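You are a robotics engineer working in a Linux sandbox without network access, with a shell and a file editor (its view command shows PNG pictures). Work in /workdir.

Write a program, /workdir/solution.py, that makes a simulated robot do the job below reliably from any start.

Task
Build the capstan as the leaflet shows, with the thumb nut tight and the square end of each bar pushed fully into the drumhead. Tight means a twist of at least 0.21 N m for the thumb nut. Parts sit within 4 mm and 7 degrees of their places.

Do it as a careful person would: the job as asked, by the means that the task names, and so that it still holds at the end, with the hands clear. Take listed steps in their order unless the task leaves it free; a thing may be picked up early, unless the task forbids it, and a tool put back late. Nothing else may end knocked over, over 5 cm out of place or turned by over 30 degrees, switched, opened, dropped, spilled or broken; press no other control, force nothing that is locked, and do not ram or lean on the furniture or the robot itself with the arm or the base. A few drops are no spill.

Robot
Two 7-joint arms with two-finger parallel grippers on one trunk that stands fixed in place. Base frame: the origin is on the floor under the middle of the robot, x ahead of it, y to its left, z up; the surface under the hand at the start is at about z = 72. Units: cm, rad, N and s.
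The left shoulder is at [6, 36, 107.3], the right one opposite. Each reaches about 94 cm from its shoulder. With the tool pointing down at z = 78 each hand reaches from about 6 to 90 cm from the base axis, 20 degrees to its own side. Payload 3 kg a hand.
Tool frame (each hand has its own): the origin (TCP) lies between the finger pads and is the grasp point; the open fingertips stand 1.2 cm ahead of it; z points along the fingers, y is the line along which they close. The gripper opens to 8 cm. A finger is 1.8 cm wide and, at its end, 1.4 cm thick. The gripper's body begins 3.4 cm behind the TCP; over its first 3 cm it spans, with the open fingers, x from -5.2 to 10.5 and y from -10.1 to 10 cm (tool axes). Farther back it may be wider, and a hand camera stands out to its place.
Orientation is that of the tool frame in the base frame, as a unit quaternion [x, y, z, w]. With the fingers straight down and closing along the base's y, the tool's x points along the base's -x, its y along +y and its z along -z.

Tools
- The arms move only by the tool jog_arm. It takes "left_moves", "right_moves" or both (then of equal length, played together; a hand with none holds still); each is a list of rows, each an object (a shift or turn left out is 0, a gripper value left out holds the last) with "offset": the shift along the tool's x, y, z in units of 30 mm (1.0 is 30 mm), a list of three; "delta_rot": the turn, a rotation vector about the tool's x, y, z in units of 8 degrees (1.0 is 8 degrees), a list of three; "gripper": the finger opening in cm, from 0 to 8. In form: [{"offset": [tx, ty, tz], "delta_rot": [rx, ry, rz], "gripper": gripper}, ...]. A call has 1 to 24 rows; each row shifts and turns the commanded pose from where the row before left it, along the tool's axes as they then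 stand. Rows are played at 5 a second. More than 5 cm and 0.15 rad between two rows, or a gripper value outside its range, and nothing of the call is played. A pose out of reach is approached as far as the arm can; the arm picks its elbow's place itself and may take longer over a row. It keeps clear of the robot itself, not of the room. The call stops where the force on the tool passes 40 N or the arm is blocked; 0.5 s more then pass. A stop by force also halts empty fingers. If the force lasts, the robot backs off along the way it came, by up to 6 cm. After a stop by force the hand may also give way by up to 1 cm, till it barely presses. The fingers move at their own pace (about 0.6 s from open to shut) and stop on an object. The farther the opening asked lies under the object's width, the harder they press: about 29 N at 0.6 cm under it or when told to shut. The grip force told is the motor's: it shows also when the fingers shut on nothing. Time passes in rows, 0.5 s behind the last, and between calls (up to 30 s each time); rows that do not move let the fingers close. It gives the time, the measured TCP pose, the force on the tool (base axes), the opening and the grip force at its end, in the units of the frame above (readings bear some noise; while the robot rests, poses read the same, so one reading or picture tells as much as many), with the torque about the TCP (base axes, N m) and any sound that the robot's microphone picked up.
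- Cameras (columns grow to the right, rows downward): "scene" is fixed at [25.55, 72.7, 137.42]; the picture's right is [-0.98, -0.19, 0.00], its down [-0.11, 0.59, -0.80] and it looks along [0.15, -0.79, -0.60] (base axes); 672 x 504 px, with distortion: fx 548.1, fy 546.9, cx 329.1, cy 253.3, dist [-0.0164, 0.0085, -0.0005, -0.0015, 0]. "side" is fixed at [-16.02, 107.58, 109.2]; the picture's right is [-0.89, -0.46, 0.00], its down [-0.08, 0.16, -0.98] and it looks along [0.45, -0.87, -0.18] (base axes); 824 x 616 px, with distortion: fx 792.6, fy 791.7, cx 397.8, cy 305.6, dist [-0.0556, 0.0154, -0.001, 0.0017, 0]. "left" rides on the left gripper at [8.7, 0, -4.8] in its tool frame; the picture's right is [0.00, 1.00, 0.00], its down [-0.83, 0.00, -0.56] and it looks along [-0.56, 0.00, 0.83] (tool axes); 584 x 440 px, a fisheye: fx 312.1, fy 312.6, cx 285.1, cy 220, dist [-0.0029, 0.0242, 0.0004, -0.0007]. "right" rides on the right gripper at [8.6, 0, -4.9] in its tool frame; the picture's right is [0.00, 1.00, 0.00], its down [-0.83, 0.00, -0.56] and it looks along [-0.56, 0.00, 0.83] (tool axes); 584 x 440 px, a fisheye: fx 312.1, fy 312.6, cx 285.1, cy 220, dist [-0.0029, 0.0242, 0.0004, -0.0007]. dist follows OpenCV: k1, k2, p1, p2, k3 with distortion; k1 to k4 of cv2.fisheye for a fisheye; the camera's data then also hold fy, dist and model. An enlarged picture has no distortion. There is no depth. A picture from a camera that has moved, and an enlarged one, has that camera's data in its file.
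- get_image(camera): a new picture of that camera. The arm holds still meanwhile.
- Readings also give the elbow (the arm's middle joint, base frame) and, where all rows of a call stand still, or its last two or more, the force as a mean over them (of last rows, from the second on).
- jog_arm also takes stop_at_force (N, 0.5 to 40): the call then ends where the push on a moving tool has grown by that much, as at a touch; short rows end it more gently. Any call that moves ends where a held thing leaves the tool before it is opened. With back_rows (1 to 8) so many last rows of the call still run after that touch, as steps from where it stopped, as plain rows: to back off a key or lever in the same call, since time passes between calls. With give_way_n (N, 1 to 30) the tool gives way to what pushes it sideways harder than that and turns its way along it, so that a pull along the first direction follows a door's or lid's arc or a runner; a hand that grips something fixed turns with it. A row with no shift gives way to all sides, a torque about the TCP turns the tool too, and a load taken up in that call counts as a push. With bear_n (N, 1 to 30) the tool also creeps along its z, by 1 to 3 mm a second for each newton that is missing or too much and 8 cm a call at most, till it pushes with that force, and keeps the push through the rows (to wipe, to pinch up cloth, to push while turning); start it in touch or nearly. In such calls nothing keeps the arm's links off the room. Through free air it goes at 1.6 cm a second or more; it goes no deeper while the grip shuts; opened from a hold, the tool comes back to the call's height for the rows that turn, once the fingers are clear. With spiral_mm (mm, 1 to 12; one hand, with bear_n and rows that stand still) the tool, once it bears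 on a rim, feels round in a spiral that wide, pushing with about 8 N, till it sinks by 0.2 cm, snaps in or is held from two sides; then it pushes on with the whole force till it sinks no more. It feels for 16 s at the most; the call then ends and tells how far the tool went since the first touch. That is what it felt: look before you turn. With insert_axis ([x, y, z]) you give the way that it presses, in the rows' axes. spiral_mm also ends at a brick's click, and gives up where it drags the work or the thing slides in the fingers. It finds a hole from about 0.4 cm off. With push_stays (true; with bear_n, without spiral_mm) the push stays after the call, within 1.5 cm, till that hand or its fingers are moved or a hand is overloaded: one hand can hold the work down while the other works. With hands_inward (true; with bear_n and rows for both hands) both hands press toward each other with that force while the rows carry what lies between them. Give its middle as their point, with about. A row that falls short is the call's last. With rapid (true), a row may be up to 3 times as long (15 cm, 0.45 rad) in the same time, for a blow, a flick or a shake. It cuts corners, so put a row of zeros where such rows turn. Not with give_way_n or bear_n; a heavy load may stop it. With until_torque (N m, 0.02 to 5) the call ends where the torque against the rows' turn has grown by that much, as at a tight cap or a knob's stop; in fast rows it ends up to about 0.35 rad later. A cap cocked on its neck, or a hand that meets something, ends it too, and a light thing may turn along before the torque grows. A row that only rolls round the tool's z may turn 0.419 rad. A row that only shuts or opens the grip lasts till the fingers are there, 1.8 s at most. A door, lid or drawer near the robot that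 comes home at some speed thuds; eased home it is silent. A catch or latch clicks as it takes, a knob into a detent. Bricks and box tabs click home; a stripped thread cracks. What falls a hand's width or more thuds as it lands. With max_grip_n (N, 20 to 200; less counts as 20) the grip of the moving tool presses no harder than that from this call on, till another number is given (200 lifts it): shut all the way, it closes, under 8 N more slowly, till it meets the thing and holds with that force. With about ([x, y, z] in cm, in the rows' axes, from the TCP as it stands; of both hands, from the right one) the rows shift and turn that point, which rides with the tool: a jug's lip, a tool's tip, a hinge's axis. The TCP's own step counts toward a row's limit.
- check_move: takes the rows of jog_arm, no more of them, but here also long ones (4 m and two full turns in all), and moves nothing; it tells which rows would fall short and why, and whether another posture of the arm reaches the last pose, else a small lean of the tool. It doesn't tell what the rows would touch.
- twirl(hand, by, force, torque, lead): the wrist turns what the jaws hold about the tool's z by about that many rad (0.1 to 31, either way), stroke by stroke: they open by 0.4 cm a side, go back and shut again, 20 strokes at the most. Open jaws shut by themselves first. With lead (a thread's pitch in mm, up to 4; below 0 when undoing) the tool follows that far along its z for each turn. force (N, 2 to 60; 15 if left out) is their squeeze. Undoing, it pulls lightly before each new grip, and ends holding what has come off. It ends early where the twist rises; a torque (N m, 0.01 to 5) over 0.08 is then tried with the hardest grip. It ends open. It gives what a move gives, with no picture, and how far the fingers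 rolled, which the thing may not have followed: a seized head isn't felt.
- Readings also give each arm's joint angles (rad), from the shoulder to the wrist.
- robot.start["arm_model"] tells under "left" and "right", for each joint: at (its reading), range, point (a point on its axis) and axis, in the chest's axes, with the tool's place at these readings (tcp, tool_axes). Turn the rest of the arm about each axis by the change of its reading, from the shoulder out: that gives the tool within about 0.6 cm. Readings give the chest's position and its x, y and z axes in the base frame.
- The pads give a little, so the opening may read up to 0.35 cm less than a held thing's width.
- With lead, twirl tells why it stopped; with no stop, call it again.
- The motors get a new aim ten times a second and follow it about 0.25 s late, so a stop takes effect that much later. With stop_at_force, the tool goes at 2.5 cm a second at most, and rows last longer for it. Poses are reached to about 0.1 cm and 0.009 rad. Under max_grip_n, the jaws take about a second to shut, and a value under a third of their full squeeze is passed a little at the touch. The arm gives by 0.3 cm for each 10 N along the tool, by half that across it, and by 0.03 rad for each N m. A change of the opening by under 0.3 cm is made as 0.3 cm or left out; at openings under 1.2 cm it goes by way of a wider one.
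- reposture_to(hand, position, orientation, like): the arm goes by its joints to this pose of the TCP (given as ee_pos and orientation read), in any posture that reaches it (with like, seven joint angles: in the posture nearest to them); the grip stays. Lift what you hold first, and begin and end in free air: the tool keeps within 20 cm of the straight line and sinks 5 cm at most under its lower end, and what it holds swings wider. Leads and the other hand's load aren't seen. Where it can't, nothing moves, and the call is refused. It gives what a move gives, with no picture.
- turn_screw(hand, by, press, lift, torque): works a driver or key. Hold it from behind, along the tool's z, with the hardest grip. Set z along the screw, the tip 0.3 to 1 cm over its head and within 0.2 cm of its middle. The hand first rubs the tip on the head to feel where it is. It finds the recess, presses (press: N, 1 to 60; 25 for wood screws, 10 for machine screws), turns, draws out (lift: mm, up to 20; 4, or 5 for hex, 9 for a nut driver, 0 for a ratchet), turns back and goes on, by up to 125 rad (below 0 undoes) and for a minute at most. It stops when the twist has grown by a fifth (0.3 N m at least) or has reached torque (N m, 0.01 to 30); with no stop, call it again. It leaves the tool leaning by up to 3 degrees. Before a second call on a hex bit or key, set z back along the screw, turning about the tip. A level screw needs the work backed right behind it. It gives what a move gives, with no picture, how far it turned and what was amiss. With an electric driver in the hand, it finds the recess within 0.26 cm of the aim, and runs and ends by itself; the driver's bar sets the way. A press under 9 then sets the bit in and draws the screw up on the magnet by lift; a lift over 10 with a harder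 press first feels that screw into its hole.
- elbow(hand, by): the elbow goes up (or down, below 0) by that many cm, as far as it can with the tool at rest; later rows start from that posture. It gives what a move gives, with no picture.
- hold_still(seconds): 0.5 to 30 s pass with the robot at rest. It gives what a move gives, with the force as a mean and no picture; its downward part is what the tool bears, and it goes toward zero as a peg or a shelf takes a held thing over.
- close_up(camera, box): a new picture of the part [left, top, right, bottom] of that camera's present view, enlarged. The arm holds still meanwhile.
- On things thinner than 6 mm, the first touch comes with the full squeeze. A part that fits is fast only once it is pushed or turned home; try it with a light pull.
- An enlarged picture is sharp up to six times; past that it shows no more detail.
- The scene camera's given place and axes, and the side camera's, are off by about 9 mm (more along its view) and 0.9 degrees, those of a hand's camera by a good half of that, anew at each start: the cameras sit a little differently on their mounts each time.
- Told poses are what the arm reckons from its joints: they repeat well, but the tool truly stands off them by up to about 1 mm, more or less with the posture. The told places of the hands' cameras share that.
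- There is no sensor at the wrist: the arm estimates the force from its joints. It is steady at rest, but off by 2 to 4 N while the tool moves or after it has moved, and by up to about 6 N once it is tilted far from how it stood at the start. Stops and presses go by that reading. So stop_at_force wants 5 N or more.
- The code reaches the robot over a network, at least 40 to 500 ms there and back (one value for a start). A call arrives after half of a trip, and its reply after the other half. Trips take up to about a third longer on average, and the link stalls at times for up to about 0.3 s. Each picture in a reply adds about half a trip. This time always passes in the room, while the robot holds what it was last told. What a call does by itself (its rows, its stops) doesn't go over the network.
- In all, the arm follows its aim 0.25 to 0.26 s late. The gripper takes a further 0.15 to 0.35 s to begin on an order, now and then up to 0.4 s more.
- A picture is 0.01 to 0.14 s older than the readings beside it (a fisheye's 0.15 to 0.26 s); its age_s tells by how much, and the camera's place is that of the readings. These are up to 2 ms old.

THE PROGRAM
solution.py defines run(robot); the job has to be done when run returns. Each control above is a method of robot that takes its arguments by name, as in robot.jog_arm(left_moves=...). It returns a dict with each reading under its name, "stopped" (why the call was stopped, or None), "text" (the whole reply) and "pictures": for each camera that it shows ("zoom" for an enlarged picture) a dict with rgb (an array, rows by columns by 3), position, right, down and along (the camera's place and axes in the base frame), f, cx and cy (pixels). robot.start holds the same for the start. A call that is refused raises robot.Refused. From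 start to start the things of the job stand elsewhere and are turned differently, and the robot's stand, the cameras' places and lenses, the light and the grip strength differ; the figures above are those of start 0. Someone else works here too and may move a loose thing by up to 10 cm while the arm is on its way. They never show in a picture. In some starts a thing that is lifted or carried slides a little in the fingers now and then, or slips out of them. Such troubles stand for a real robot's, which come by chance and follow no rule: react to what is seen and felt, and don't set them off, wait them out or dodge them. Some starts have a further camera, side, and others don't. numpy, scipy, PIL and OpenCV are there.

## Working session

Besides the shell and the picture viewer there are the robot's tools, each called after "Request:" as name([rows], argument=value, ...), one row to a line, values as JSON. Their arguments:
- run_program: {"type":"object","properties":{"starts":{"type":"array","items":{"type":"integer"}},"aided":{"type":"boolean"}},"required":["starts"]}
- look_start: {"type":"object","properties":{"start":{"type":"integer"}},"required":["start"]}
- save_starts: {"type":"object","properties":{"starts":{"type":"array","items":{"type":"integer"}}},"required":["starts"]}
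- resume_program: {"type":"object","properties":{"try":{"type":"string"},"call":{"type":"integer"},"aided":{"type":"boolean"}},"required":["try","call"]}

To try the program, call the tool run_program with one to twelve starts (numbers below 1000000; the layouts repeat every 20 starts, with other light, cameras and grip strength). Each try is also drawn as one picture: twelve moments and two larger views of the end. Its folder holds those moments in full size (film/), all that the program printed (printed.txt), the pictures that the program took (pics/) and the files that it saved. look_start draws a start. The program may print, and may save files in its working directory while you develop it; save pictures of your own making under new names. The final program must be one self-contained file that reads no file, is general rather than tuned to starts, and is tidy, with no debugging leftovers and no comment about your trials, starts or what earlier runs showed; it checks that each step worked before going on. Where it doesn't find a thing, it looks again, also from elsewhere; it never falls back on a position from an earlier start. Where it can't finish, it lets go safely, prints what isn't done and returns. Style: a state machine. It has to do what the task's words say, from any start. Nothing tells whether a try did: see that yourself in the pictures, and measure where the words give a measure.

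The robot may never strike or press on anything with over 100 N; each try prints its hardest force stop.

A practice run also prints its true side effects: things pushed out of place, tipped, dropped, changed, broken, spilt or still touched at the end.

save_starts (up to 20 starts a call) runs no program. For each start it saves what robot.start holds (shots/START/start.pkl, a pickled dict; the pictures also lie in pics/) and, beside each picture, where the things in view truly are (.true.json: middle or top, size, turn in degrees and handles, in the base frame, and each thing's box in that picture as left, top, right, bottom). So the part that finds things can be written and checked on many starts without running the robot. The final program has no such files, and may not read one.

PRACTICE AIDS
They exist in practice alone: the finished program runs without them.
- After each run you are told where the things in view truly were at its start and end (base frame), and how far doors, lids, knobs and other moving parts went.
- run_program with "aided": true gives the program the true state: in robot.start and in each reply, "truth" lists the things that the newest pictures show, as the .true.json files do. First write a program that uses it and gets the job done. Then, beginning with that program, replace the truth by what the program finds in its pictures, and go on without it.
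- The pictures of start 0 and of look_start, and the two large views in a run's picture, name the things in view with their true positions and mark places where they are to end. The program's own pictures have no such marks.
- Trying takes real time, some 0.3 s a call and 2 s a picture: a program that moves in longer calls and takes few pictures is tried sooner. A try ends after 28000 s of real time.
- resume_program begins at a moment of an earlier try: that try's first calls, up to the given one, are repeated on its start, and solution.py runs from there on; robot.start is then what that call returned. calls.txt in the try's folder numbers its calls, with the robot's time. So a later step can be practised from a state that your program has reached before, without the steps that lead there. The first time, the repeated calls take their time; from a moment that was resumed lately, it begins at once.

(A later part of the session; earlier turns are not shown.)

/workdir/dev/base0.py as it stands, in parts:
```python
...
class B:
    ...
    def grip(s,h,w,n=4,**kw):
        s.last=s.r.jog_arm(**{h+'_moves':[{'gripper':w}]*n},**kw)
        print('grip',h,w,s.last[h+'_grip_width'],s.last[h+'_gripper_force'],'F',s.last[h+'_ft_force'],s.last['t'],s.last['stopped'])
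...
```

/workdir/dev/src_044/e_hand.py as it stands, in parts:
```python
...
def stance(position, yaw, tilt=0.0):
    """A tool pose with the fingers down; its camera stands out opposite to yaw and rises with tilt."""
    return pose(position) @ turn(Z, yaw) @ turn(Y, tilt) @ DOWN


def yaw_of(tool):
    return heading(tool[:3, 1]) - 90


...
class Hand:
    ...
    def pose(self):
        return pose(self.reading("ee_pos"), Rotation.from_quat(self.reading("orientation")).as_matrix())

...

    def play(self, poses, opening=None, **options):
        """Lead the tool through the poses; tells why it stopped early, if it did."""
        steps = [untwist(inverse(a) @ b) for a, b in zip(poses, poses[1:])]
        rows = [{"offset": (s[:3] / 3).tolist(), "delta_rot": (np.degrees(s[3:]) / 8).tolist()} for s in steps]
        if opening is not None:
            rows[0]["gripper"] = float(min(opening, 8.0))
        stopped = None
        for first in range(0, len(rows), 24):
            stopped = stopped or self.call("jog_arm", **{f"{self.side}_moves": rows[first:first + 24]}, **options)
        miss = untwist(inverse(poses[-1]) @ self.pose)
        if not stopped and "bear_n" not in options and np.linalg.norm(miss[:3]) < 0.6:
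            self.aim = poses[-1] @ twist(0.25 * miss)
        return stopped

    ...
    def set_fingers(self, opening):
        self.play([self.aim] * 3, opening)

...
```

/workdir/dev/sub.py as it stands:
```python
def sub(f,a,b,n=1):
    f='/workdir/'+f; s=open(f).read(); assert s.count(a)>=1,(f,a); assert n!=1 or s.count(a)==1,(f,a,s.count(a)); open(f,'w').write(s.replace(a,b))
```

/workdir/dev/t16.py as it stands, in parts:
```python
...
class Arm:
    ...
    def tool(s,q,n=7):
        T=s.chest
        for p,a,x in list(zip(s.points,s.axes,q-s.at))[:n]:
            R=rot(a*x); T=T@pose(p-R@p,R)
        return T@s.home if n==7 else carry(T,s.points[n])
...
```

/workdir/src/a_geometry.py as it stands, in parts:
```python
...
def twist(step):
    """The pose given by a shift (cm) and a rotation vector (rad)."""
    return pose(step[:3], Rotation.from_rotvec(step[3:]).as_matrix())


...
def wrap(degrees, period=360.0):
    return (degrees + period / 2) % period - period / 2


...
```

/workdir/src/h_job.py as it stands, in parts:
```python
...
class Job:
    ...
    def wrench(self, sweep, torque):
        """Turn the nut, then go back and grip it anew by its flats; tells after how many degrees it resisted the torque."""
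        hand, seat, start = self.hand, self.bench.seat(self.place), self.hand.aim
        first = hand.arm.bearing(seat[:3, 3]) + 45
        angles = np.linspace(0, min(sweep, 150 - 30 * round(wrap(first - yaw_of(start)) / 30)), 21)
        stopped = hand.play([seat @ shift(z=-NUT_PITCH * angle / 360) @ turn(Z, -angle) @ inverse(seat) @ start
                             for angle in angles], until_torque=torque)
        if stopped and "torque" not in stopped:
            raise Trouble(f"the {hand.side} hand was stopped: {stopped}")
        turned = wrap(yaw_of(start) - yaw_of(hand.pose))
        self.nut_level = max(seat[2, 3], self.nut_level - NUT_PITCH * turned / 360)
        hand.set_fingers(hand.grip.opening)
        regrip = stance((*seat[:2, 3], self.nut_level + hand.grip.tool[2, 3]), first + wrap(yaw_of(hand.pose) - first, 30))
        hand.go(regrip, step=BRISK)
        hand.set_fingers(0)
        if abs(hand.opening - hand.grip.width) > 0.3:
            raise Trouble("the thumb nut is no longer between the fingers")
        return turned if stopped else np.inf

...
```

```bash
cd /workdir; cat src/f_bench.py; cat dev/hooks.py; cat dev/res94.py; cat dev/strokes.py; cat dev/sub.py
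```

```text
# ----------------------------------------------------------------------------
# What is known of the bench
# ----------------------------------------------------------------------------

HOLE_DEPTH = 2.4
SIXTHS = range(0, 360, 60)


class Place:
    """Where a part belongs, in the barrel's frame; turns are the yaws that it may have there."""

    def __init__(self, kind, name, where, turns=(0,)):
        self.kind, self.name, self.where, self.turns = kind, name, where, turns
        self.filled = False
        self.tight = kind is not NUTS

    def is_met_by(self, part, bench):
        """Whether the part sits here well within the tolerance."""
        if part is None or not self.tight:
            return False
        miss = inverse(bench.seat(self)) @ part.pose
        return np.linalg.norm(miss[:3, 3]) < 0.27 and angle_between(miss[:3, 2], Z) < 5


def leaflet_places():
    """The places in the order of the leaflet's steps."""
    whelp = shift(BARREL_FLAT + 0.03, 0, DECK_TOP)
    bar = shift(DRUM_RADIUS - HOLE_DEPTH, 0, BARREL_TOP + HOLE_LEVEL)
    return [*(Place(WHELPS, f"whelp {n + 1}", turn(Z, yaw) @ whelp) for n, yaw in enumerate(SIXTHS)),
            Place(DRUMHEADS, "drumhead", shift(z=BARREL_TOP), SIXTHS),
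            Place(NUTS, "thumb nut", shift(z=BARREL_TOP + HUB_TOP), TWELFTHS),
            *(Place(BARS, f"bar {n + 1}", turn(Z, yaw) @ bar) for n, yaw in enumerate(SIXTHS))]


def hole_yaw(views, drumhead, others):
    """By how many degrees the bar holes in the rim are turned from the drumhead's x axis."""
    angles = np.radians(np.arange(0, 360, 0.25))
    outward = np.column_stack([np.cos(angles), np.sin(angles), 0 * angles])
    half = round(4 * np.degrees(HOLE_MOUTH / 2 / DRUM_RADIUS))
    score = np.zeros(240)
    for view in views:
        rings = [carry(drumhead.pose, DRUM_RADIUS * outward + (HOLE_LEVEL + z) * Z) for z in (-0.2, 0, 0.15, 0.3)]
        pixels = view.project(np.array(rings))
        light = np.log(view.colours(pixels).sum(-1) + DARK).mean(0)
        sight = rings[1] - view.eye
        facing = -np.sum(unit(sight) * (outward @ drumhead.pose[:3, :3].T), 1)
        free = cast([view.fingers, *others], view.eye, unit(sight))[0] > np.linalg.norm(sight, axis=1)
        seen = ndimage.minimum_filter1d((facing > 0.15) & free & view.shows(pixels).all(0), 25, mode="wrap")
        rise = ndimage.gaussian_filter1d(light, 3, order=1, mode="wrap") * facing * seen
        score += (np.roll(rise, -half) - np.roll(rise, half)).reshape(6, -1).sum(0)
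    return wrap(np.argmax(score) / 4, 60), score.max()


def end_rise(view, bar):
    """How far the square end of a bar is above where it is thought to be, by the first sharp edge along its top."""
    rises = np.arange(-0.9, 0.9, 0.02)
    points = [[(0.15, aside, 0.4 + rise) for aside in (-0.15, 0, 0.15)] for rise in rises]
    tints = tint(view.colours(view.project(carry(bar.pose, points))).mean(1))
    sharpness = np.linalg.norm(ndimage.gaussian_filter1d(tints, 3, axis=0, order=1), axis=1)
    edges, _ = find_peaks(sharpness, prominence=0.04)
    return rises[edges[0]] if len(edges) else 0.0


def find_mat(views):
    """The mat as a flat box."""
    corners = []
    for view in views:
        plan = Plan(view, (20, -60), (100, 60))
        mask = cv2.morphologyEx(np.uint8(plan.mask(["mat"])), cv2.MORPH_OPEN, np.ones((9, 9)))
        labels, count = ndimage.label(grown(mask, 6))
        if count:
            patch = (mask > 0) & (labels == 1 + np.argmax(np.bincount(labels.ravel())[1:]))
            spans = [np.nonzero(counts > 0.25 * counts.max())[0][[0, -1]] for counts in (patch.sum(0), patch.sum(1))]
            corners.append(plan.low + CELL * np.transpose(spans))
    if not corners:
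        raise Trouble("the mat is not in view")
    low, high = np.concatenate(corners).min(0) - 0.25, np.concatenate(corners).max(0) + 0.25
    return Body([box(*zip(low, high), (TABLE_LEVEL, MAT_LEVEL), "mat")], np.eye(4))


def search_barrel(views, mat, fitted):
    """The barrel as wide pictures show it, with the parts that have been fitted (given in its frame)."""
    low, high = mat.points[:, :2].min(0), mat.points[:, :2].max(0)
    found = [(0.0, None)]
    for view in views:
        for barrel in spot(Plan(view, low - 8, high + 8), BARRELS):
            for place in (barrel.pose, barrel.pose @ turn(Z, 90)):
                guess = Body(BARREL, place)
                around = [view.fingers, *(Body(part.shape, place @ part.pose) for part in fitted)]
                found.append((fit([view], guess, around, (1, 1, 0.3, 0, 0, 5), 1.5), guess))
    share, barrel = max(found, key=lambda item: item[0])
    if share < 0.5:
        raise Trouble("the barrel is not in view")
    return barrel


def calibrate_camera(hand, views, barrel):
    """Fit the camera's mount and the barrel's place to views from all round; gives the share of edges found."""
    for reach in (1.5, 0.3):
        mount, place = hand.mount, shift(z=MAT_LEVEL - barrel.position[2]) @ barrel.pose

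        def arrange(values):
            hand.mount, barrel.pose = mount @ twist(values[:6]), place @ shift(*values[6:8]) @ turn(Z, values[8])
            for view, play in zip(views, values[9:].reshape(-1, 2)):
                view.pose = view.tool @ hand.mount @ shift(*play)

        spread = [0.5, 0.5, 0.5, 0.01, 0.01, 0.01, 0.7, 0.7, 2.0] + [ARM_PLAY] * (2 * len(views))
        share = adjust([(view, barrel) for view in views], [], arrange, spread, reach)
        barrel.pose = max((barrel.pose, barrel.pose @ turn(Z, 90)), key=lambda place: agreement(
            views, Body(BARREL[3:4], place), [Body(BARREL[:3], place)]))
    return share


class Bench:
    """The barrel with what has been fitted to it, the mat and the loose parts."""

    def __init__(self, barrel, mat):
        self.barrel, self.mat = barrel, mat
        self.places = leaflet_places()
        self.loose = {kind: [] for kind in (DRUMHEADS, WHELPS, BARS, NUTS)}
        self.stands, self.clutter = [], np.zeros((0, 2))
        self.failures, self.hole_sightings = [], [(0.0, 0.1**3)]

    @property
    def bounds(self):
        return self.mat.points[:, :2].min(0), self.mat.points[:, :2].max(0)

    @property
    def surround(self):
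        """The table round the mat."""
        (x0, y0), (x1, y1) = self.bounds
        spans = (((x0 - 12, x0), (y0, y1)), ((x1, x1 + 30), (y0, y1)),
                 ((x0 - 12, x1 + 30), (y0 - 25, y0)), ((x0 - 12, x1 + 30), (y1, y1 + 25)))
        return [Body([box(xs, ys, (TABLE_LEVEL - 1, TABLE_LEVEL), "table") for xs, ys in spans], np.eye(4))]

    @property
    def easel(self):
        """The room behind the mat that is left to the leaflet on its easel."""
        (_, y0), (x1, y1) = self.bounds
        return Body([slab([(2.5, 0), (19, 27), (28, 27), (28, 0)], y1 - y0, "vague")], shift(x1, (y0 + y1) / 2, TABLE_LEVEL))

    def seat(self, place):
        return self.barrel.pose @ place.where

    def built(self, but=None):
        fitted = [place for place in self.places if place.filled and place is not but]
        return [self.barrel] + [Body(place.kind.shape, self.seat(place)) for place in fitted]

    def things(self, but=None):
        """All that stands on the mat, except for one loose part."""
        loose = [body for bodies in self.loose.values() for body in bodies if body is not but]
        return self.built() + self.stands + loose

    def is_on_stud(self, part):
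        x, y, z = carry(inverse(self.barrel.pose), part.middle)
        return part.shape is NUT and np.hypot(x, y) < 0.6 and z > KEY_TOP

    def next_step(self):
        """The kind of part that the leaflet asks for next, and its empty places."""
        empty = [place for place in self.places if not place.filled]
        kind = empty[0].kind if empty else None
        return kind, [place for place in empty if place.kind is kind]

    def remove(self, kind, part):
        """A loose part has been taken; its holder or its rails stay behind."""
        self.loose[kind].remove(part)
        if part.shape is WHELP_IN_HOLDER:
            self.stands.append(Body(HOLDER, part.pose))
        if kind is BARS and np.allclose(carry(part.pose, [0 * X, BAR_LENGTH * X])[:, 2], MAT_LEVEL + 1.2, atol=0.25):
            self.stands.append(Body(RAILS, part.pose))

    def hidden(self, points, eye, others=()):
        """The share of the points that the capstan or the others hide from an eye."""
        reach = cast([*self.built(), *others], eye, unit(points - eye))[0]
        return np.mean(reach < np.linalg.norm(points - eye, axis=1))

    def track_barrel(self, views, others, reach):
        """Correct the barrel's pose by the views; false if they don't show it there."""
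        barrel = Body(BARREL, self.barrel.pose)
        seen = fit(views, barrel, [*others, *self.built()[1:]], (reach, reach, 0.15, 0.2, 0.2, 1), reach) > 0.4
        if seen:
            self.barrel = barrel
        return seen

    def follow_barrel(self, views):
        """Make sure of the barrel in wide pictures, and search for it if it has been moved."""
        around = self.built()[1:]
        if max(fit([view], Body(BARREL, self.barrel.pose), around, (0.3, 0.3, 0.3, 0, 0, 1), 0.6) for view in views) < 0.5:
            fitted = [Body(place.kind.shape, place.where) for place in self.places if place.filled]
            found = search_barrel(views, self.mat, fitted).pose
            self.barrel.pose = min((found @ turn(Z, yaw) for yaw in range(0, 360, 90)),
                                   key=lambda place: turn_between(place, self.barrel.pose))

    def find_holes(self, view, others):
        """Put the places of the bars where the drumhead, which has some play on its key, has its holes."""
        seat = next(place for place in self.places if place.kind is DRUMHEADS)
        drumhead = Body(DRUMHEAD, self.seat(seat))
        around = [view.fingers, *others, *self.built(but=seat)]
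        fit([view], drumhead, around, (0.1, 0.1, 0.05, 0.2, 0.2, 0), 0.3)
        turned, strength = hole_yaw([view], drumhead, around)
        if abs(turned) < 5:
            self.hole_sightings.append((turned, strength**3))
        yaws, worths = np.transpose(self.hole_sightings)
        off_centre = carry(inverse(self.seat(seat)), drumhead.position)
        play = shift(*off_centre) @ turn(Z, np.average(yaws, weights=worths))
        for place, drawn in zip(self.places, leaflet_places()):
            if place.kind is BARS:
                place.where = play @ drawn.where

    def occupant(self, place, views):
        """The part that the views show in a place or part way in, if there is one."""
        part = Body(place.kind.shape, self.seat(place))
        out = X if place.kind is BARS else Z
        jumps = [pose(out * way) for way in (0.5, 1.0, 1.5)]
        around = [*(view.fingers for view in views[-1:] if len(views) == 1), *self.built(but=place), *self.surround]
        return part if refit(views, part, around, (0.15, 0.15, 0.15, 2, 2, 2), jumps) > 0.8 * place.kind.enough else None

    def note_parts(self, kind, views):
        """Add the loose parts of a kind that the views show on the mat and the table round it, short of the leaflet."""
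        low, high = self.bounds
        sighted = []
        for view in views:
            for body in spot(Plan(view, low - (10, 16), high + (5, 16)), kind, self.things()):
                way = body.middle - view.eye
                reach = cast(self.built(), view.eye, unit(way)[None])[0][0] - 0.6
                body.pose = pose(unit(way) * min(0.0, reach - np.linalg.norm(way))) @ body.pose
                distance = np.linalg.norm(body.middle - view.eye)
                nearer = [other for other in views if np.linalg.norm(body.middle - other.eye) < distance - 3]
                if body.middle[0] < high[0] + 3 and all(self.hidden(body.points, other.eye, [other.fingers]) > 0.15 for other in nearer):
                    sighted.append((distance, body))
        for _, body in sorted(sighted, key=lambda sighting: sighting[0]):
            if all(np.linalg.norm((body.middle - other.middle)[:2]) > 2.5 for other in self.loose[kind]):
                self.loose[kind].append(body)

    def take_stock(self, views):
        """Note anew where the loose parts are, and where the mat is not bare."""
        for bodies in self.loose.values():
            bodies.clear()
        for kind in self.loose:
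            if not all(place.filled for place in self.places if place.kind is kind):
                self.note_parts(kind, views)
        low, high = self.bounds
        bare = np.any([Plan(view, low + 1, high - 1).mask(["mat"]) for view in views], axis=0)
        covered = cv2.morphologyEx(np.uint8(~bare), cv2.MORPH_OPEN, np.ones((3, 3)))
        self.clutter = low + 1 + CELL * np.argwhere(covered)[:, ::-1]

# ---- development hooks ----
import pickle as _pk, time as _time
def stance_angles(tool): return Rotation.from_matrix((tool @ DOWN)[:3, :3]).as_euler('ZXY', degrees=True)
np.set_printoptions(precision=2, suppress=True, linewidth=200)
_print=print; _LOG=open('log.txt','a')
def log(*a): _print(*a,file=_LOG,flush=True)
def print(*a,**k):
    log('!!',*a); _print(f"t{_T[0]:.0f}",' '.join(map(str,a))[:170])
_N=[0]; _C=[0]; _T0=_time.time(); _T=[0]
_look=Hand.look
def _look2(self,points=None):
    v=_look(self,points); _C[0]+=1; _N[0]+=1; v.n=_N[0]
    d={k:x for k,x in v.__dict__.items() if k not in('smooth','rgb','fingers')}; d['opening']=self.opening; d['side']=self.side; d['t']=self.readings['t']
    d['png']=cv2.imencode('.png',v.rgb.astype(np.uint8))[1]
    _pk.dump(d,open(f'v{v.n:03d}.pkl','wb')); log(f'  look v{v.n:03d}',self.side,'wide' if points is None else 'zoom'); return v
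Hand.look=_look2
_call=Hand.call
def _call2(self,control,**a):
    r='?'
    try: r=_call(self,control,**a); return r
    finally:
        R=self.readings; s=self.side; _T[0]=R['t']
        if not (r or '').startswith('refused'): _C[0]+=1
        rows=a.get(s+'_moves',[]); opt={k:(np.round(x,2).tolist() if isinstance(x,(list,float)) else x) for k,x in a.items() if 'moves' not in k and k not in('hand','position','orientation','like')}
        log(f"    t{R['t']} #{_C[0]} {s[0]} {control[:5]} {len(rows)} {opt if opt else ''} p{self.pose[:3,3]} a{stance_angles(self.pose).round(1)} F{self.reading('ft_force').round(0)} M{self.reading('moment')} w{self.opening} g{self.reading('gripper_force'):.0f} j{np.degrees(self.reading('joint angles')).round().astype(int).tolist()}".replace(', ',' '), (r or '').replace('the force on the tool changed by as much as was asked','TOUCH').split('; the comm')[0][:150])
        txt=R.get('text','')
        if control not in('jog_arm','reposture_to') or 'sound' in txt or 'heard' in txt or 'spiral_mm' in a or 'bear_n' in a or r=='?':
            txt=' | '.join(l for l in txt.split('\n') if l and not l.startswith(('left_','right_','chest','t:')))[:600]
            if txt: log('      TEXT',txt)
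Hand.call=_call2
_fit=fit; _F=[]; _Q=[0]
def _name(body): return next((n for n,s in globals().items() if s is body.shape),'?')
_O=[]
def _note(views,body,p0,r,tag='',others=()):
    _O.append([(_name(o),o.pose) for o in others if _name(o)!='?']); _pk.dump(_O,open('others.pkl','wb'))
    _F.append((_name(body),[getattr(v,'n',0) for v in views],p0,body.pose,r)); _pk.dump(_F,open('fits.pkl','wb'))
    d=untwist(inverse(p0)@body.pose)
    log(f'  {tag}fit#{len(_F)-1} {_name(body)} {[getattr(v,"n",0) for v in views]} share {r:.2f} at {body.position} d {d[:3]} {np.degrees(d[3:]).round(1)}')
def fit(views,body,others,spread,reach,pivot=None,**k):
    p0=body.pose; r=_fit(views,body,others,spread,reach,pivot,**k)
    if not _Q[0]: _note(views,body,p0,r,'',others)
    return r
_refit=refit
def refit(views,body,*a,**k):
    p0=body.pose; _Q[0]=1; r=_refit(views,body,*a,**k); _Q[0]=0; _note(views,body,p0,r,'re',a[0]); return r
_locate=locate
def locate(views,*a):
    _Q[0]=1; r,b=_locate(views,*a); _Q[0]=0
    if b: _note(views,b,b.pose,r,'locate ',a[-1]); log('   located',_name(b),b.middle,'yaw',round(heading(b.pose[:3,0])),'up',b.pose[2,:3])
    return r,b
_hy=hole_yaw
def hole_yaw(*a):
    r=_hy(*a); log('   holes',r); return r
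_bf=best_fitting; _bm=best_move
def best_move(*a):
    _Q[0]=1; r=_bm(*a); _Q[0]=0; log('   move',r and (r[0].hand.side,round(r[0].cost,2),r[0].grip.width,r[0].grip.tool[:3,3],r[0].exit,r[1][:3,3],r[1][2,:3])); return r
_bn=best_nudge
def best_nudge(*a):
    r=_bn(*a); log('   nudge',r and (r.hand.side,round(r.cost,2),r.stroke,r.exit)); return r
_br=best_rest
def best_rest(*a):
    _Q[0]=1
    try: r=_br(*a)
    finally: _Q[0]=0
    log('   rest',r[:3,3],r[2,:3]); return r
def best_fitting(*a):
    r=_bf(*a)
    if not _Q[0]: log('   way',r and (round(r.cost,2),r.hand.side,r.grip.tool[:3,3],stance_angles(r.grip.tool),r.exit))
    return r
_ARM=[None]; _ainit=Arm.__init__
def _ainit2(self,start,side): _ARM[0]=start['arm_model']; _ainit(self,start,side)
Arm.__init__=_ainit2
_sl=Job.sight_load
def _sl2(self):
    v=_sl(self); d=untwist(self.hand.grip.tool@self.hand.load.pose); log('   hold',d[:3],np.degrees(d[3:]).round(1)); return v
Job.sight_load=_sl2
_feel=Hand.feel
def _feel2(self,*a):
    r=_feel(self,*a)
    if self.load and _JOB[0].place: log('   gap',_JOB[0].gap())
    return r
Hand.feel=_feel2
_JOB=[None]
_play=Hand.play
def _play2(self,*a,**k):
    r=_play(self,*a,**k)
    if 'bear_n' in k and self.load: log('   gap',_JOB[0].gap())
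    return r
Hand.play=_play2
def _save(self,name):
    b=self.bench
    if b is None: return
    def pb(x): return x and (_name(x),x.pose)
    st=dict(arm=_ARM[0],barrel=b.barrel.pose,mat=b.mat.points,places=[(p.name,p.where,p.filled,p.tight) for p in b.places],stands=[pb(x) for x in b.stands],
            loose={k.name:[pb(x) for x in v] for k,v in b.loose.items()},hands=[(h.mount,h.aim,h.white,{k:v for k,v in h.lens.__dict__.items() if k not in('rgb','smooth')},pb(h.load),h.grip and h.load and (h.grip.tool,h.grip.width)) for h in self.hands],
            t=self.hands[0].readings['t'],place=self.place and self.place.name,hand=self.hands.index(self.hand),clutter=b.clutter[::3],state=name,rest=self.rest,holes=b.hole_sightings,retreat=self.retreat,part=pb(self.part))
    _pk.dump(st,open(f"state_{_C[0]}.pkl",'wb'))
def _wrap(name):
    f=getattr(Job,name)
    def g(self):
        _JOB[0]=self
        log('STATE',name,'t',self.hands[0].readings['t'],'call',_C[0],'real',round(_time.time()-_T0),'cpu',round(_time.process_time()),self.place and self.place.name,self.hand.side, self.part.middle if name=='measure' else '')
        if name in('choose','measure','carry','recover','set_down','inspect','tighten_nut','check'): _save(self,name)
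        r=f(self)
        if name in('survey','search'):
            for kind,bodies in self.bench.loose.items(): bodies and log('  ',kind.name,[(b.middle.round(1).tolist(),round(heading(b.pose[:3,0])),round(float(b.pose[2,2]),1)) for b in bodies])
        if name=='calibrate': log('   mounts',[h.mount[:3,3] for h in self.hands],self.bench.barrel.position,self.bench.bounds)
        return r
    setattr(Job,name,g)
for _s in State: _wrap(_s.name.lower())
def restore(robot,path):
    st=_pk.load(open(path,'rb')); pic=dict(rgb=np.zeros((2,2,3)),right=X,down=Y,along=Z,position=X,f=1,cx=1,cy=1)
    class Fake: start={**robot.start,'arm_model':st['arm'],'pictures':{s:pic for s in('left','right')}}
    job=Job(Fake); _C[0]=int(path.split('_')[-1][:-4])
    mk=lambda x: x and Body(globals()[x[0]],x[1])
    b=job.bench=Bench(Body(BARREL,st['barrel']),Body([Solid(st['mat'],'mat')],np.eye(4)))
    for p in b.places:
        for n,w,f,t in st['places']:
            if n==p.name: p.where,p.filled,p.tight=w,f,t
        if p.name==st['place']: job.place=p
    for h,(m,aim,white,lens,load,grip) in zip(job.hands,st['hands']):
        h.robot=robot; h.lens.__dict__.update(lens); h.mount,h.aim,h.white,h.load=m,aim,white,mk(load)
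        if load: h.grip=next((g for g in FITTING_GRIPS[job.place.kind] if np.allclose(g.tool,grip[0])),None) or Grip(*grip)
    b.clutter=st.get('clutter',b.clutter); b.hole_sightings=st.get('holes',b.hole_sightings)
    b.stands=[mk(x) for x in st['stands']]
    b.loose={k:[mk(x) for x in st['loose'].get(k.name,[])] for k in (DRUMHEADS,WHELPS,BARS,NUTS)}
    job.hand=job.hands[st['hand']]; job.rest,job.retreat,job.part=st['rest'],st['retreat'] if isinstance(st['retreat'],list) else [],mk(st['part'])
    if job.part is not None and job.place: job.part=next((x for x in b.loose[job.place.kind] if np.allclose(x.pose,job.part.pose)),job.part)
    job.first=State[st['state'].upper()]; _JOB[0]=job
    return job

OFF=(0.0,0.3)
def run(robot):
    job=restore(robot,'/workdir/runs/044_start74/state_250.pkl')
    left,right=job.hands
    right.load,right.grip,left.load=left.load,left.grip,None
    job.hand=right
    for h in job.hands: h.aim=h.pose
    b=job.bench
    b.barrel.pose=pose(np.r_[(right.pose[:2,3]+OFF-b.barrel.position[:2]),0])@b.barrel.pose
    nut=b.seat(job.place); nut[2,3]=right.pose[2,3]-right.grip.tool[2,3]
    right.load=Body(NUT,inverse(right.pose)@nut)
    log('seat',b.seat(job.place)[:3,3],'nut',nut[:3,3])
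    job.tighten_nut()
    _print('seat now',b.seat(job.place)[:3,3])
import re,sys,glob
f=sorted(glob.glob('/workdir/runs/%s_*/log.txt'%sys.argv[1]))[0]; row=[]
for l in open(f):
    m=re.search(r'#\d+ (\w) jog_a.* p\[([^\]]*)\] a\[([^\]]*)\] F\[([^\]]*)\].* w([\d.]+) g(\d+)',l)
    if m:
        p=[float(x) for x in m[2].split()]; F=[float(x) for x in m[4].split()]
        if 'until_torque' in l and row: print(' | '.join(row)); row=[]
        row.append('%.2f %5.2f a%4.0f F%2.0f,%2.0f%s'%(p[0],p[1],float(m[3].split()[0]),F[0],F[1],' S' if 'stopped' in l else ''))
print(' | '.join(row))
def sub(f,a,b,n=1):
    f='/workdir/'+f; s=open(f).read(); assert s.count(a)>=1,(f,a); assert n!=1 or s.count(a)==1,(f,a,s.count(a)); open(f,'w').write(s.replace(a,b))
```

```bash
cd /workdir; cat src/b_fit.py; cat dev/case.py; cat dev/dv.py; ls runs | tail -40
```

```text
# ----------------------------------------------------------------------------
# Fitting shapes to the edges in pictures
# ----------------------------------------------------------------------------

# The colours of faces that look up. Only their ratios are used, so light and colour cast drop out.
COLOURS = {
    "mat": (40, 44, 43), "deck": (110, 84, 55), "steel": (52, 50, 45), "iron": (38, 33, 28),
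    "oak": (54, 30, 17), "brass": (105, 74, 24), "drum": (99, 60, 36), "red": (100, 37, 28),
    "ash": (108, 82, 41), "holder": (100, 96, 85), "pad": (44, 39, 33), "hand": (160, 148, 126),
    "table": (125, 116, 100), "bore": (38, 16, 1), "vague": (60, 60, 60),
}
DARK = 5.0
MOSTLY_HUE = np.eye(3) - 0.7 / 3

# How far (cm) a hand may stand from where its joints put it.
ARM_PLAY = 0.04


def tint(colours):
    """Logarithmic colour in which brightness counts far less than hue."""
    return np.log(np.asarray(colours, float) + DARK) @ MOSTLY_HUE


def expected_edges(view, body, others, spacing=5.0):
    """The edges of the body that should show in a view: points, normals in the picture, colour steps."""
    eye = carry(inverse(body.pose), view.eye)
    pixel = np.linalg.norm(eye - body.shape[0].middle) / view.focal[0]
    parts = [solid.outline(eye, body.pose[2, :3], spacing / view.focal[0]) for solid in body.shape]
    points, tangents = (np.concatenate(part) for part in zip(*parts))
    pixels = view.project(carry(body.pose, points))
    along = unit(view.project(carry(body.pose, points + 0.01 * tangents)) - pixels)
    keep = view.shows(pixels, 5)
    points, pixels, normals = points[keep], pixels[keep], along[keep, ::-1] * (1, -1)
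    sides = np.concatenate([pixels + d * normals for d in (-0.7, 0.7, -2.5, 2.5)])
    reach, material, owner, rise = (a.reshape(4, -1) for a in cast([body, *others], view.eye, view.rays(sides)))
    colours = np.array([COLOURS[name] for name in material.ravel()], float).reshape(4, -1, 3)
    tints = tint(colours * np.exp(0.7 * (rise[..., None] - 1)))
    steps = tints[1] - tints[0]
    keep = (np.linalg.norm(steps, axis=1) > 0.15) & (material != "vague").all(0) & (owner[:2] == 0).any(0)
    keep &= (np.linalg.norm(tints[2:] - tints[:2], axis=2) < 0.12).all(0)
    keep &= (reach[:2] > np.linalg.norm(points - eye, axis=1) - 0.15 - 3 * pixel).all(0)
    return points[keep], normals[keep], steps[keep]


def find_edges(view, pixels, normals, steps, reach):
    """Along each normal, the offset of the picture's edge that best shows the colour step."""
    offsets = np.arange(-np.ceil(reach) - 3, np.ceil(reach) + 3.1, 0.5)
    line = pixels[:, None] + offsets[:, None] * normals[:, None]
    beside = normals[:, None, ::-1] * (1.5, -1.5)
    profile = sum(view.colours(line + k * beside) for k in (-1, 0, 1)) / 3
    slope = np.linalg.norm(profile[:, 6:-4] - profile[:, 4:-6], axis=2)
    tints = tint(profile)
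    seen = tints[:, 10:] - tints[:, :-10]
    size, wanted = np.linalg.norm(seen, axis=2), np.linalg.norm(steps, axis=1)[:, None]
    likeness = np.einsum("nmc,nc->nm", seen, steps) / (size * wanted + 1e-9)
    score = np.clip((likeness - 0.5) * 2, 0, 1) * np.minimum(size / wanted, 1)
    offsets = offsets[5:-5]
    peak = (slope[:, 1:-1] >= slope[:, :-2]) & (slope[:, 1:-1] > slope[:, 2:]) & (slope[:, 1:-1] > 0.8)
    score = score[:, 1:-1] * peak * view.shows(line[:, 6:-6])
    best = np.argmax(score * np.exp(-0.7 * (offsets[1:-1] / reach) ** 2), axis=1)
    rows = np.arange(len(best))
    a, b, c = (slope[rows, best + k] for k in range(3))
    fine = 0.25 * (a - c) / np.minimum(a - 2 * b + c, -1e-6)
    return offsets[best + 1] + np.clip(fine, -0.5, 0.5), score[rows, best] > 0.25


def weights(normals):
    """What each edge point counts for: a bar's short ends tell about as much as its long sides."""
    sectors = (np.degrees(np.arctan2(normals[:, 1], normals[:, 0])) + 22.5) % 180 // 45
    return np.sum(sectors == sectors[:, None], axis=1) ** -0.5


def adjust(pairs, others, arrange, spread, reach):
    """Fit parameters so that each (view, body) pair's edges lie on those in the picture.

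    arrange(parameters) sets the poses, spread is each parameter's expected size and reach (cm)
    is how far the edges may be off at first. Gives the share of the edges that were found.
    """
    spread = np.asarray(spread, float)
    values = np.zeros(len(spread))
    share = 0.0
    for stage in (reach, 0.6 * reach, 0.3 * reach, 0.12 * reach, 0.0, 0.0):
        arrange(values)
        matches, worth, expected = [], [], 0.0
        for view, body in pairs:
            points, normals, steps = expected_edges(view, body, [o for o in others if o is not body])
            if len(points):
                places = carry(body.pose, points)
                window = max(3.0, stage * view.focal[0] / np.linalg.norm(places.mean(0) - view.eye))
                pixels = view.project(places)
                offset, good = find_edges(view, pixels, normals, steps, window)
                goal = np.sum(pixels * normals, 1) + offset
                matches.append((view, body, points[good], normals[good], goal[good], window))
                worth.append(weights(normals)[good])
                expected += weights(normals).sum()
        if sum(len(m[2]) for m in matches) < 12:
            return 0.0
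        scale = np.concatenate([np.full(len(m[2]), m[5] / 4) for m in matches])

        def misses(trial):
            arrange(trial)
            return np.concatenate([np.sum(view.project(carry(body.pose, points)) * normals, 1) - goal
                                   for view, body, points, normals, goal, _ in matches])

        miss = misses(values)
        slopes = np.column_stack([(misses(values + 1e-3 * step) - miss) / 1e-3 for step in np.diag(spread)])
        change = np.zeros(len(spread))
        for _ in range(8):
            weight = 1 / (1 + ((miss + slopes @ change) / scale) ** 2) ** 2 / (8 * scale**2)
            normal = slopes.T @ (slopes * weight[:, None]) + np.eye(len(spread))
            change = -np.linalg.solve(normal, slopes.T @ (weight * miss) + values / spread)
        values = values + change * spread
        share = np.concatenate(worth) @ (np.abs(misses(values)) < 1.5) / expected
    return share


def fit(views, body, others, spread, reach, pivot=None):
    """Move the body onto its edges; spread is in cm and degrees, in the axes of pivot."""
    start = body.pose
    pivot = start if pivot is None else pivot
    spread = np.asarray(spread, float) * np.repeat([1, np.pi / 180], 3)
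    free = spread > 0
    views = [copy(view) for view in views]
    places = [view.pose for view in views]

    def arrange(values):
        step = np.zeros(6)
        step[free] = values[:free.sum()]
        body.pose = pivot @ twist(step) @ inverse(pivot) @ start
        for view, place, play in zip(views, places, values[free.sum():].reshape(-1, 2)):
            view.pose = place @ shift(*play)

    plays = np.full(2 * len(views) if len(views) > 1 else 0, ARM_PLAY)
    return adjust([(view, body) for view in views], others, arrange, np.r_[spread[free], plays], reach)


def refit(views, body, others, spread, jumps, pivot=None):
    """Like fit, for a body that may also have made one of the jumps, given in the axes of pivot."""
    start = body.pose
    pivot = start if pivot is None else pivot
    results = []
    for jump in (np.eye(4), *jumps):
        body.pose = pivot @ jump @ inverse(pivot) @ start
        share = fit(views, body, others, spread, 0.4, pivot)
        results.append((share - (0.04 if results else 0.0), share, body.pose))
    _, share, body.pose = max(results, key=lambda result: result[0])
    return share


def agreement(views, body, others):
    """The share of the body's edges that the pictures show just where they should be."""
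    found = []
    for view in views:
        points, normals, steps = expected_edges(view, body, others)
        if len(points):
            offset, good = find_edges(view, view.project(carry(body.pose, points)), normals, steps, 4.0)
            found.append(good & (np.abs(offset) < 2.5))
    return np.concatenate(found).mean() if found else 0.0
exec(open('/workdir/dev/dv.py').read())
import re,time
class R: start=pickle.load(open('/workdir/shots/0/start.pkl','rb'))
def clean(P): return pose(P[:3,3],Rotation.from_matrix(P[:3,:3]).as_matrix())
def job_of(run,call):
    st=pickle.load(open(f'/workdir/runs/{run}/state_{call}.pkl','rb')); job=Job(R)
    mk=lambda x: x and Body(globals()[x[0]],clean(x[1]))
    b=job.bench=Bench(Body(BARREL,clean(st['barrel'])),Body([Solid(st['mat'],'mat')],np.eye(4)))
    for p in b.places:
        for n,w,f,t in st['places']:
            if n==p.name: p.where,p.filled,p.tight=clean(w),f,t
        if p.name==st['place']: job.place=p
    for h,x in zip(job.hands,st['hands']): h.mount,h.aim=clean(x[0]),clean(x[1])
    b.clutter=st.get('clutter',b.clutter); b.stands=[mk(x) for x in st['stands']]
    b.loose={k:[mk(x) for x in st['loose'].get(k.name,[])] for k in (DRUMHEADS,WHELPS,BARS,NUTS)}
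    return job
def case(run,text,which=0):
    L=open(f'/workdir/runs/{run}/log.txt').read().split('\n'); i=[i for i,l in enumerate(L) if l.startswith('!!') and text in l][which]
    l=[x for x in L[:i] if 'locate fit#' in x][-1]; name,vs,_,p1,_=fits(run)[int(re.search(r'fit#(\d+)',l)[1])]
    call=int([x for x in L[:i] if x.startswith('STATE choose')][-1].split()[5]); job=job_of(run,call)
    w=[x for x in L[:i] if x.startswith('STATE grasp')][-1]; job.place=next(p for p in job.bench.places if p.name in w)
    part=Body(globals()[name],clean(p1)); k=job.place.kind
    job.bench.loose[k]=[x for x in job.bench.loose[k] if np.linalg.norm(x.middle-part.middle)>3]+[part]; job.part=part
    return job
def top(bodies,centre,extra=(),half=22,k=11):
    im=np.full((2*half*k,2*half*k,3),255,np.uint8)
    px=lambda P: np.int32(np.c_[half-(P[:,1]-centre[1]),half-(P[:,0]-centre[0])]*k)
    S=[(carry(b.pose,s.points),s.material) for b in bodies for s in b.shape]
    for P,m in sorted(S,key=lambda x:x[0][:,2].max()):
        h=cv2.convexHull(px(P)); cv2.fillConvexPoly(im,h,[min(255,2*c) for c in COLOURS[m][::-1]]); cv2.polylines(im,[h],True,(0,0,0))
    for b,col in extra:
        for s in b.shape: cv2.polylines(im,[cv2.convexHull(px(carry(b.pose,s.points)))],True,col)
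    return im
ang=lambda tool: (round(yaw_of(tool)),round(angle_between(tool[:3,2],-Z)))
import sys,glob,pickle,json,os
import numpy as np,cv2
np.set_printoptions(precision=3,suppress=True,linewidth=200)
for f in sorted(glob.glob('/workdir/src/[a-y]_*.py')): exec(compile(open(f).read(),f,'exec'))
def load(path,err=np.eye(4)):
    d=pickle.load(open(path,'rb')); v=View(list(d['pictures'].values())[0]); v.pose=v.pose@err; v.reply=d; return v
def loadpic(png,err=np.eye(4)):
    c=json.load(open(png[:-4]+'.json')); c['rgb']=cv2.imread(png)[:,:,::-1]; v=View(c); v.pose=v.pose@err; return v
def bright(v,g=0.65,k=1):
    im=(255*(v.rgb[:,:,::-1]/255.)**g).astype(np.uint8).copy()
    return cv2.resize(im,None,fx=k,fy=k,interpolation=cv2.INTER_CUBIC) if k!=1 else im
def dots(im,px,col,k=1,r=0):
    for u in np.atleast_2d(px):
        if np.all(np.abs(u)<1e4): cv2.circle(im,(int(((u[0]+.5)*k-.5)*8),int(((u[1]+.5)*k-.5)*8)),max(4,r*8),col,-1,cv2.LINE_AA,3)
def overlay(v,bodies,k=1,im=None,col=(0,255,0),sp=6):
    if im is None: im=bright(v,k=k)
    for b in bodies:
        e=carry(inverse(b.pose),v.eye)
        for s in b.shape:
            p,t=s.outline(e,b.pose[2,:3],sp/v.focal[0])
            if not len(p): continue
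            P=carry(b.pose,p); d=np.linalg.norm(P-v.eye,axis=1)
            ok=cast(bodies,v.eye,unit(P-v.eye))[0]>d-0.1
            dots(im,v.project(P[ok]),col,k)
    return im
def tile(ims,cols,path=None,H=None):
    if H: ims=[cv2.resize(i,(int(i.shape[1]*H/i.shape[0]),H),interpolation=cv2.INTER_AREA) for i in ims]
    h=max(i.shape[0] for i in ims); ims=[np.pad(i,((0,h-i.shape[0]),(0,0),(0,0))) for i in ims]
    rows=[np.hstack(ims[i:i+cols]) for i in range(0,len(ims),cols)]
    W=max(r.shape[1] for r in rows)
    out=np.vstack([np.pad(r,((0,0),(0,W-r.shape[1]),(0,0))) for r in rows])
    cv2.imwrite(path or '/workdir/m1.png',out)
def truth(s):
    th={}
    for f in glob.glob(f'/workdir/shots/{s}/pics/*.true.json'):
        for t in json.load(open(f))['things']: th[(t['name'],tuple(t['centre']))]=t
    return list(th.values())
def true_bodies(things):
    out=[]
    for t in things:
        c=np.array(t['centre']); R=turn(Z,t['yaw']); n=t['name']
        if n=='capstan barrel': out.append(('barrel',Body(BARREL,pose(c)@R@shift(z=-5.85))))
        if n=='capstan whelp': out.append(('whelp',Body(WHELP,pose(c)@R@shift(-1.08,0,-2.9))))
        if n=='capstan bar': out.append(('bar',Body(BAR,pose(c)@R@shift(-5.2))))
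        if n=='drumhead': out.append(('drum',Body(DRUMHEAD,pose(c)@R@shift(z=-1.62))))
        if n=='thumb nut': out.append(('nut',Body(NUT,pose(c)@R@shift(z=-.9))))
    return out
def lv(run,n):
    r=glob.glob(f'/workdir/runs/{run}*')[0]; d=pickle.load(open(f'{r}/v{n:03d}.pkl','rb'))
    v=View.__new__(View); v.__dict__.update(d); v.rgb=cv2.imdecode(d['png'],1).astype(np.float32); v.smooth=cv2.GaussianBlur(v.rgb,(0,0),0.8)
    v.fingers=Body(finger_shape(max(d['opening'],.1)),v.tool); return v
def fits(run): return pickle.load(open(glob.glob(f'/workdir/runs/{run}*')[0]+'/fits.pkl','rb'))
def show(run,ns,cols=3,H=440,path=None,raw=False,g=0.65):
    try: F=fits(run)
    except Exception: F=[]
    ims=[]
    for n in ns:
        v=lv(run,n); im=bright(v,g); best={}
        for name,vs,p0,p1,r in F:
            key=(name,tuple(np.round(p1[:2,3]/2.5)))
            if n in vs and name!='?' and r>=best.get(key,(0,))[0]: best[key]=(r,Body(globals()[name],p1))
        if not raw:
            for r,b in best.values(): overlay(v,[b],im=im,sp=9,col=(0,255,0) if r>.55 else (0,0,255))
        cv2.putText(im,str(n),(5,25),0,0.8,(255,255,255),2); ims.append(im)
    tile(ims,cols,path,H)
def diag(v,body,others,g=0.6,k=1,mag=6):
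    im=bright(v,g,k); p,n,st=expected_edges(v,body,others); px=v.project(carry(body.pose,p))
    off,good=find_edges(v,px,n,st,6.0)
    for u,nn,o,gd in zip(px,n,off,good):
        dots(im,u,(0,255,0) if gd and abs(o)<1.5 else (0,255,255) if gd else (255,0,255),k,1)
        if gd: cv2.line(im,tuple(np.int32(u*k*8)),tuple(np.int32((u+mag*o*nn)*k*8)),(255,255,255),1,cv2.LINE_AA,3)
    return im
042_start68
042_start69
042_start73
043_start62
044_start70
044_start71
044_start72
044_start74
044_start75
044_start76
044_start77
044_start78
044_start79
044_start80
044_start81
044_start82
045_start59
046_start83
046_start84
046_start85
046_start86
046_start87
046_start88
046_start89
046_start90
046_start91
046_start92
046_start93
046_start94
047_start94
048_start94
049_start94
050_start94
051_start94
052_start94
053_start94
054_start94
055_start94
056_start94
057_start94
```

```bash
cd /workdir; cp -r src dev/src_046; cat > /tmp/p1.py <<'EOF'
exec(open('/workdir/dev/sub.py').read())
sub('src/e_hand.py','''    def play(self, poses, opening=None, **options):
        """Lead the tool through the poses; tells why it stopped early, if it did."""
''','''    def play(self, poses, opening=None, free=True, **options):
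        """Lead the tool through the poses; tells why it stopped early, if it did.

        What a free tool misses its aim by is drift of the aim; any other has only given way to the work.
        """
''')
sub('src/e_hand.py','self.aim = poses[-1] @ twist(0.25 * miss)','self.aim = poses[-1] @ twist(0.25 * free * miss)')
sub('src/e_hand.py','self.play([self.aim] * 3, opening)','self.play([self.aim] * 3, opening, free=False)')
sub('src/h_job.py','''        """Turn the nut, then go back and grip it anew by its flats; tells after how many degrees it resisted the torque."""
        hand, seat, start = self.hand, self.bench.seat(self.place), self.hand.aim
''','''        """Turn the nut, then go back and grip it anew by its flats; tells after how many degrees it resisted the torque.

        The nut draws the hand toward its true axis, which corrects where the barrel is taken to stand.
        """
        hand, barrel, seat, start = self.hand, self.bench.barrel, self.bench.seat(self.place), self.hand.aim
''')
sub('src/h_job.py','for angle in angles], until_torque=torque)','for angle in angles], free=False, until_torque=torque)')
sub('src/h_job.py','''        hand.set_fingers(hand.grip.opening)
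        regrip = stance((*seat[:2, 3], self.nut_level + hand.grip.tool[2, 3]), first + wrap(yaw_of(hand.pose) - first, 30))
''','''        barrel.pose = pose(0.4 * (hand.pose - seat)[:3, 3] * (1, 1, 0)) @ barrel.pose
        hand.set_fingers(hand.grip.opening)
        x, y, _ = self.bench.seat(self.place)[:3, 3]
        regrip = stance((x, y, self.nut_level + hand.grip.tool[2, 3]), first + wrap(yaw_of(hand.pose) - first, 30))
''')
EOF
python3 /tmp/p1.py; dev/build.sh dev/hooks.py dev/res94.py; for r in 055 056 057; do echo $r; python3 dev/strokes.py $r | head -8; done; grep -n "FITTING_GRIPS\|NUT" src/g_grips.py | head -20
```

```text
2282 solution.py
055
056
63.68  0.01 a -75 F 6, 2 | 63.70  0.01 a -75 F 0,-1 | 63.70  0.19 a  75 F 2,-1 | 63.72  0.20 a  75 F 2,-1
63.73 -0.00 a -75 F-4,-6 | 63.72 -0.00 a -75 F-0,-1 | 63.84  0.16 a  75 F-0,-1 | 63.73  0.21 a  75 F-3,-2
63.74  0.03 a -75 F-4,-5 | 63.74  0.03 a -75 F 2,-0 | 63.87  0.19 a  75 F 1,-1 | 63.75  0.26 a  75 F-1,-2
63.74  0.05 a -75 F-6,-6 | 63.74  0.05 a -75 F 0,-1 | 63.84  0.17 a  75 F 1, 0 | 63.72  0.21 a  75 F-1,-0
63.74  0.09 a -76 F-3,-2 | 63.84  0.18 a -75 F 0,-1 | 63.85  0.17 a  75 F-0, 0 | 63.75  0.20 a  75 F-3,-0
63.76  0.13 a -76 F-2,-3 | 63.85  0.24 a -75 F 1,-1 | 63.84  0.16 a  75 F 1, 2 | 63.75  0.19 a  75 F-1, 1
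63.77  0.16 a -75 F-4,-2 | 63.77  0.16 a -75 F-1, 0 | 63.84  0.16 a  75 F 1, 2 | 63.78  0.19 a  75 F-1, 1
63.78  0.14 a -75 F-2,-4 | 63.83  0.23 a -75 F-1,-1 | 63.81  0.18 a  75 F 1, 0 | 63.77  0.19 a  75 F-1, 0
057
63.93  0.03 a -75 F 0,-10 | 63.93 -0.06 a -75 F-0,-1 | 63.98  0.56 a  75 F 0,-2 | 64.07  0.56 a  75 F 3,-2
64.03 -0.00 a -75 F-3,-12 | 64.03 -0.17 a -75 F 1,-1 | 63.98  0.60 a  75 F 0,-1 | 63.97  0.62 a  75 F 0,-1
63.92  0.29 a -75 F-8,-7 | 63.91  0.28 a -76 F-1,-1 | 64.15  0.54 a  75 F-1,-0 | 63.88  0.64 a  75 F-7, 0
64.00  0.56 a -75 F-5, 1 | 64.00  0.56 a -75 F 1,-1 | 64.30  0.33 a  75 F-1,-1 | 64.03  0.49 a  75 F-7,-1
64.23  0.61 a -75 F-1, 4 | 64.27  0.33 a -75 F 0, 0 | 64.31  0.34 a  75 F 0,-0 | 64.25  0.40 a  75 F-3, 1
64.24  0.42 a -76 F 4, 1 | 64.25  0.43 a -76 F 2,-3 | 64.18  0.33 a  75 F 0,-1 | 64.28  0.31 a  75 F 2,-1
64.19  0.32 a -75 F 7,-1 | 64.23  0.32 a -75 F-1,-2 | 64.06  0.33 a  75 F 1,-1 | 64.22  0.26 a  75 F 4,-2
64.13  0.30 a -76 F 8,-3 | 64.16  0.30 a -75 F 2,-0 | 63.87  0.46 a  75 F-0,-0 | 64.12  0.31 a  75 F 7,-2
18:FITTING_GRIPS = {
22:    NUTS: [Grip(stance((0, 0, 1.4), yaw), 2.72, abs(wrap(yaw - 15, 30)) / 50) for yaw in np.arange(0, 360, 7.5)],
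36:    NUTS: [((0, 0, NUT_HEIGHT / 2), Z, NUT_HEIGHT), *(((0, 0, 0.83), turn(Z, yaw)[:3, 0], 2.72) for yaw in range(0, 180, 15))],
47:    NUTS: [[UPRIGHT], [turn(Y, 90) @ turn(Z, roll) for roll in ALL_ROUND], [turn(X, 180)]],
145:    for hand in hands if place.kind is not NUTS or angle_between(part.pose[:3, 2], Z) < 10 else ():
146:        for grip in FITTING_GRIPS[place.kind]:
204:            lean = max(0.0, tilt - flattest) if kind is NUTS else 0.0
238:    grips = FITTING_GRIPS[kind] + loose_grips(hands[0], bench, kind, part, others)
306:    if place.kind is NUTS and (np.hypot(*off[:2]) > 0.15 or abs(off[2]) > 0.2 or np.hypot(*off[3:5]) > 0.07):
308:    return (hand.grip in FITTING_GRIPS[place.kind] and hand.room(tool, hand.opening, bench.built()) > 0.03Traceback (most recent call last):
  File "/workdir/dev/strokes.py", line 2, in <module>
    f=sorted(glob.glob('/workdir/runs/%s_*/log.txt'%sys.argv[1]))[0]; row=[]
      ~~~~~~~~~~~~~~~~~~~~~~~~~~~~~~~~~~~~~~~~~~~~~~~~~~~~~~~~~~~^^^
IndexError: list index out of range
```

Request:
resume_program(try="046_start94", call=394)

```text
start 94: the program ran to its end; ended at 955 s after 82 calls; force stops 0; side effects: none; picture: runs/058_start94/film.png
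truly, at the start (base frame, cm): capstan whelp middle [70.5, 18.5, 75.8], turned -90.0 degrees; capstan whelp middle [70.5, 24.0, 75.8], turned -90.0 degrees; capstan whelp middle [64.5, 18.5, 75.8], turned -90.0 degrees; capstan whelp middle [64.5, 24.0, 75.8], turned -90.0 degrees; capstan whelp middle [58.5, 18.5, 75.8], turned -90.0 degrees; capstan whelp middle [58.5, 24.0, 75.8], turned -90.0 degrees; drumhead middle [48.8, 4.7, 74.5], turned 67.0 degrees; capstan bar middle [71.5, -24.0, 74.1], turned -90.0 degrees; capstan bar middle [67.3, -24.0, 74.1], turned -90.0 degrees; capstan bar middle [63.1, -24.0, 74.1], turned -90.0 degrees; capstan bar middle [58.9, -24.0, 74.1], turned -90.0 degrees; capstan bar middle [54.7, -24.0, 74.1], turned -90.0 degrees; capstan bar middle [50.5, -24.0, 74.1], turned -90.0 degrees; thumb nut middle [55.6, 14.5, 73.8], turned -89.0 degrees; capstan barrel middle [64.0, 0.0, 78.7], turned -90.0 degrees; capstan board middle [61.0, 0.0, 72.9], turned -90.0 degrees
truly, at the end (base frame, cm): capstan whelp middle [61.4, 1.5, 77.4], turned 148.0 degrees; capstan whelp middle [66.4, 1.4, 77.4], turned 28.0 degrees; capstan whelp middle [63.8, -2.9, 77.4], turned -91.0 degrees; capstan whelp middle [61.3, -1.4, 77.4], turned -151.0 degrees; capstan whelp middle [66.3, -1.5, 77.4], turned -31.0 degrees; capstan whelp middle [63.9, 2.9, 77.4], turned 89.0 degrees; drumhead middle [63.9, 0.0, 82.1], turned 89.0 degrees; capstan bar middle [71.5, -24.0, 74.1], turned -90.0 degrees; capstan bar middle [67.3, -24.0, 74.1], turned -90.0 degrees; capstan bar middle [63.1, -24.0, 74.1], turned -90.0 degrees; capstan bar middle [58.9, -24.0, 74.1], turned -90.0 degrees; capstan bar middle [54.7, -24.0, 74.1], turned -90.0 degrees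; capstan bar middle [50.5, -24.0, 74.1], turned -90.0 degrees; thumb nut middle [63.9, 0.0, 84.7], turned -160.0 degrees; capstan barrel middle [63.9, 0.0, 78.7], turned -91.0 degrees; capstan board middle [61.0, 0.0, 72.9], turned -90.0 degrees
seat now [63.87  0.01 83.82]
```

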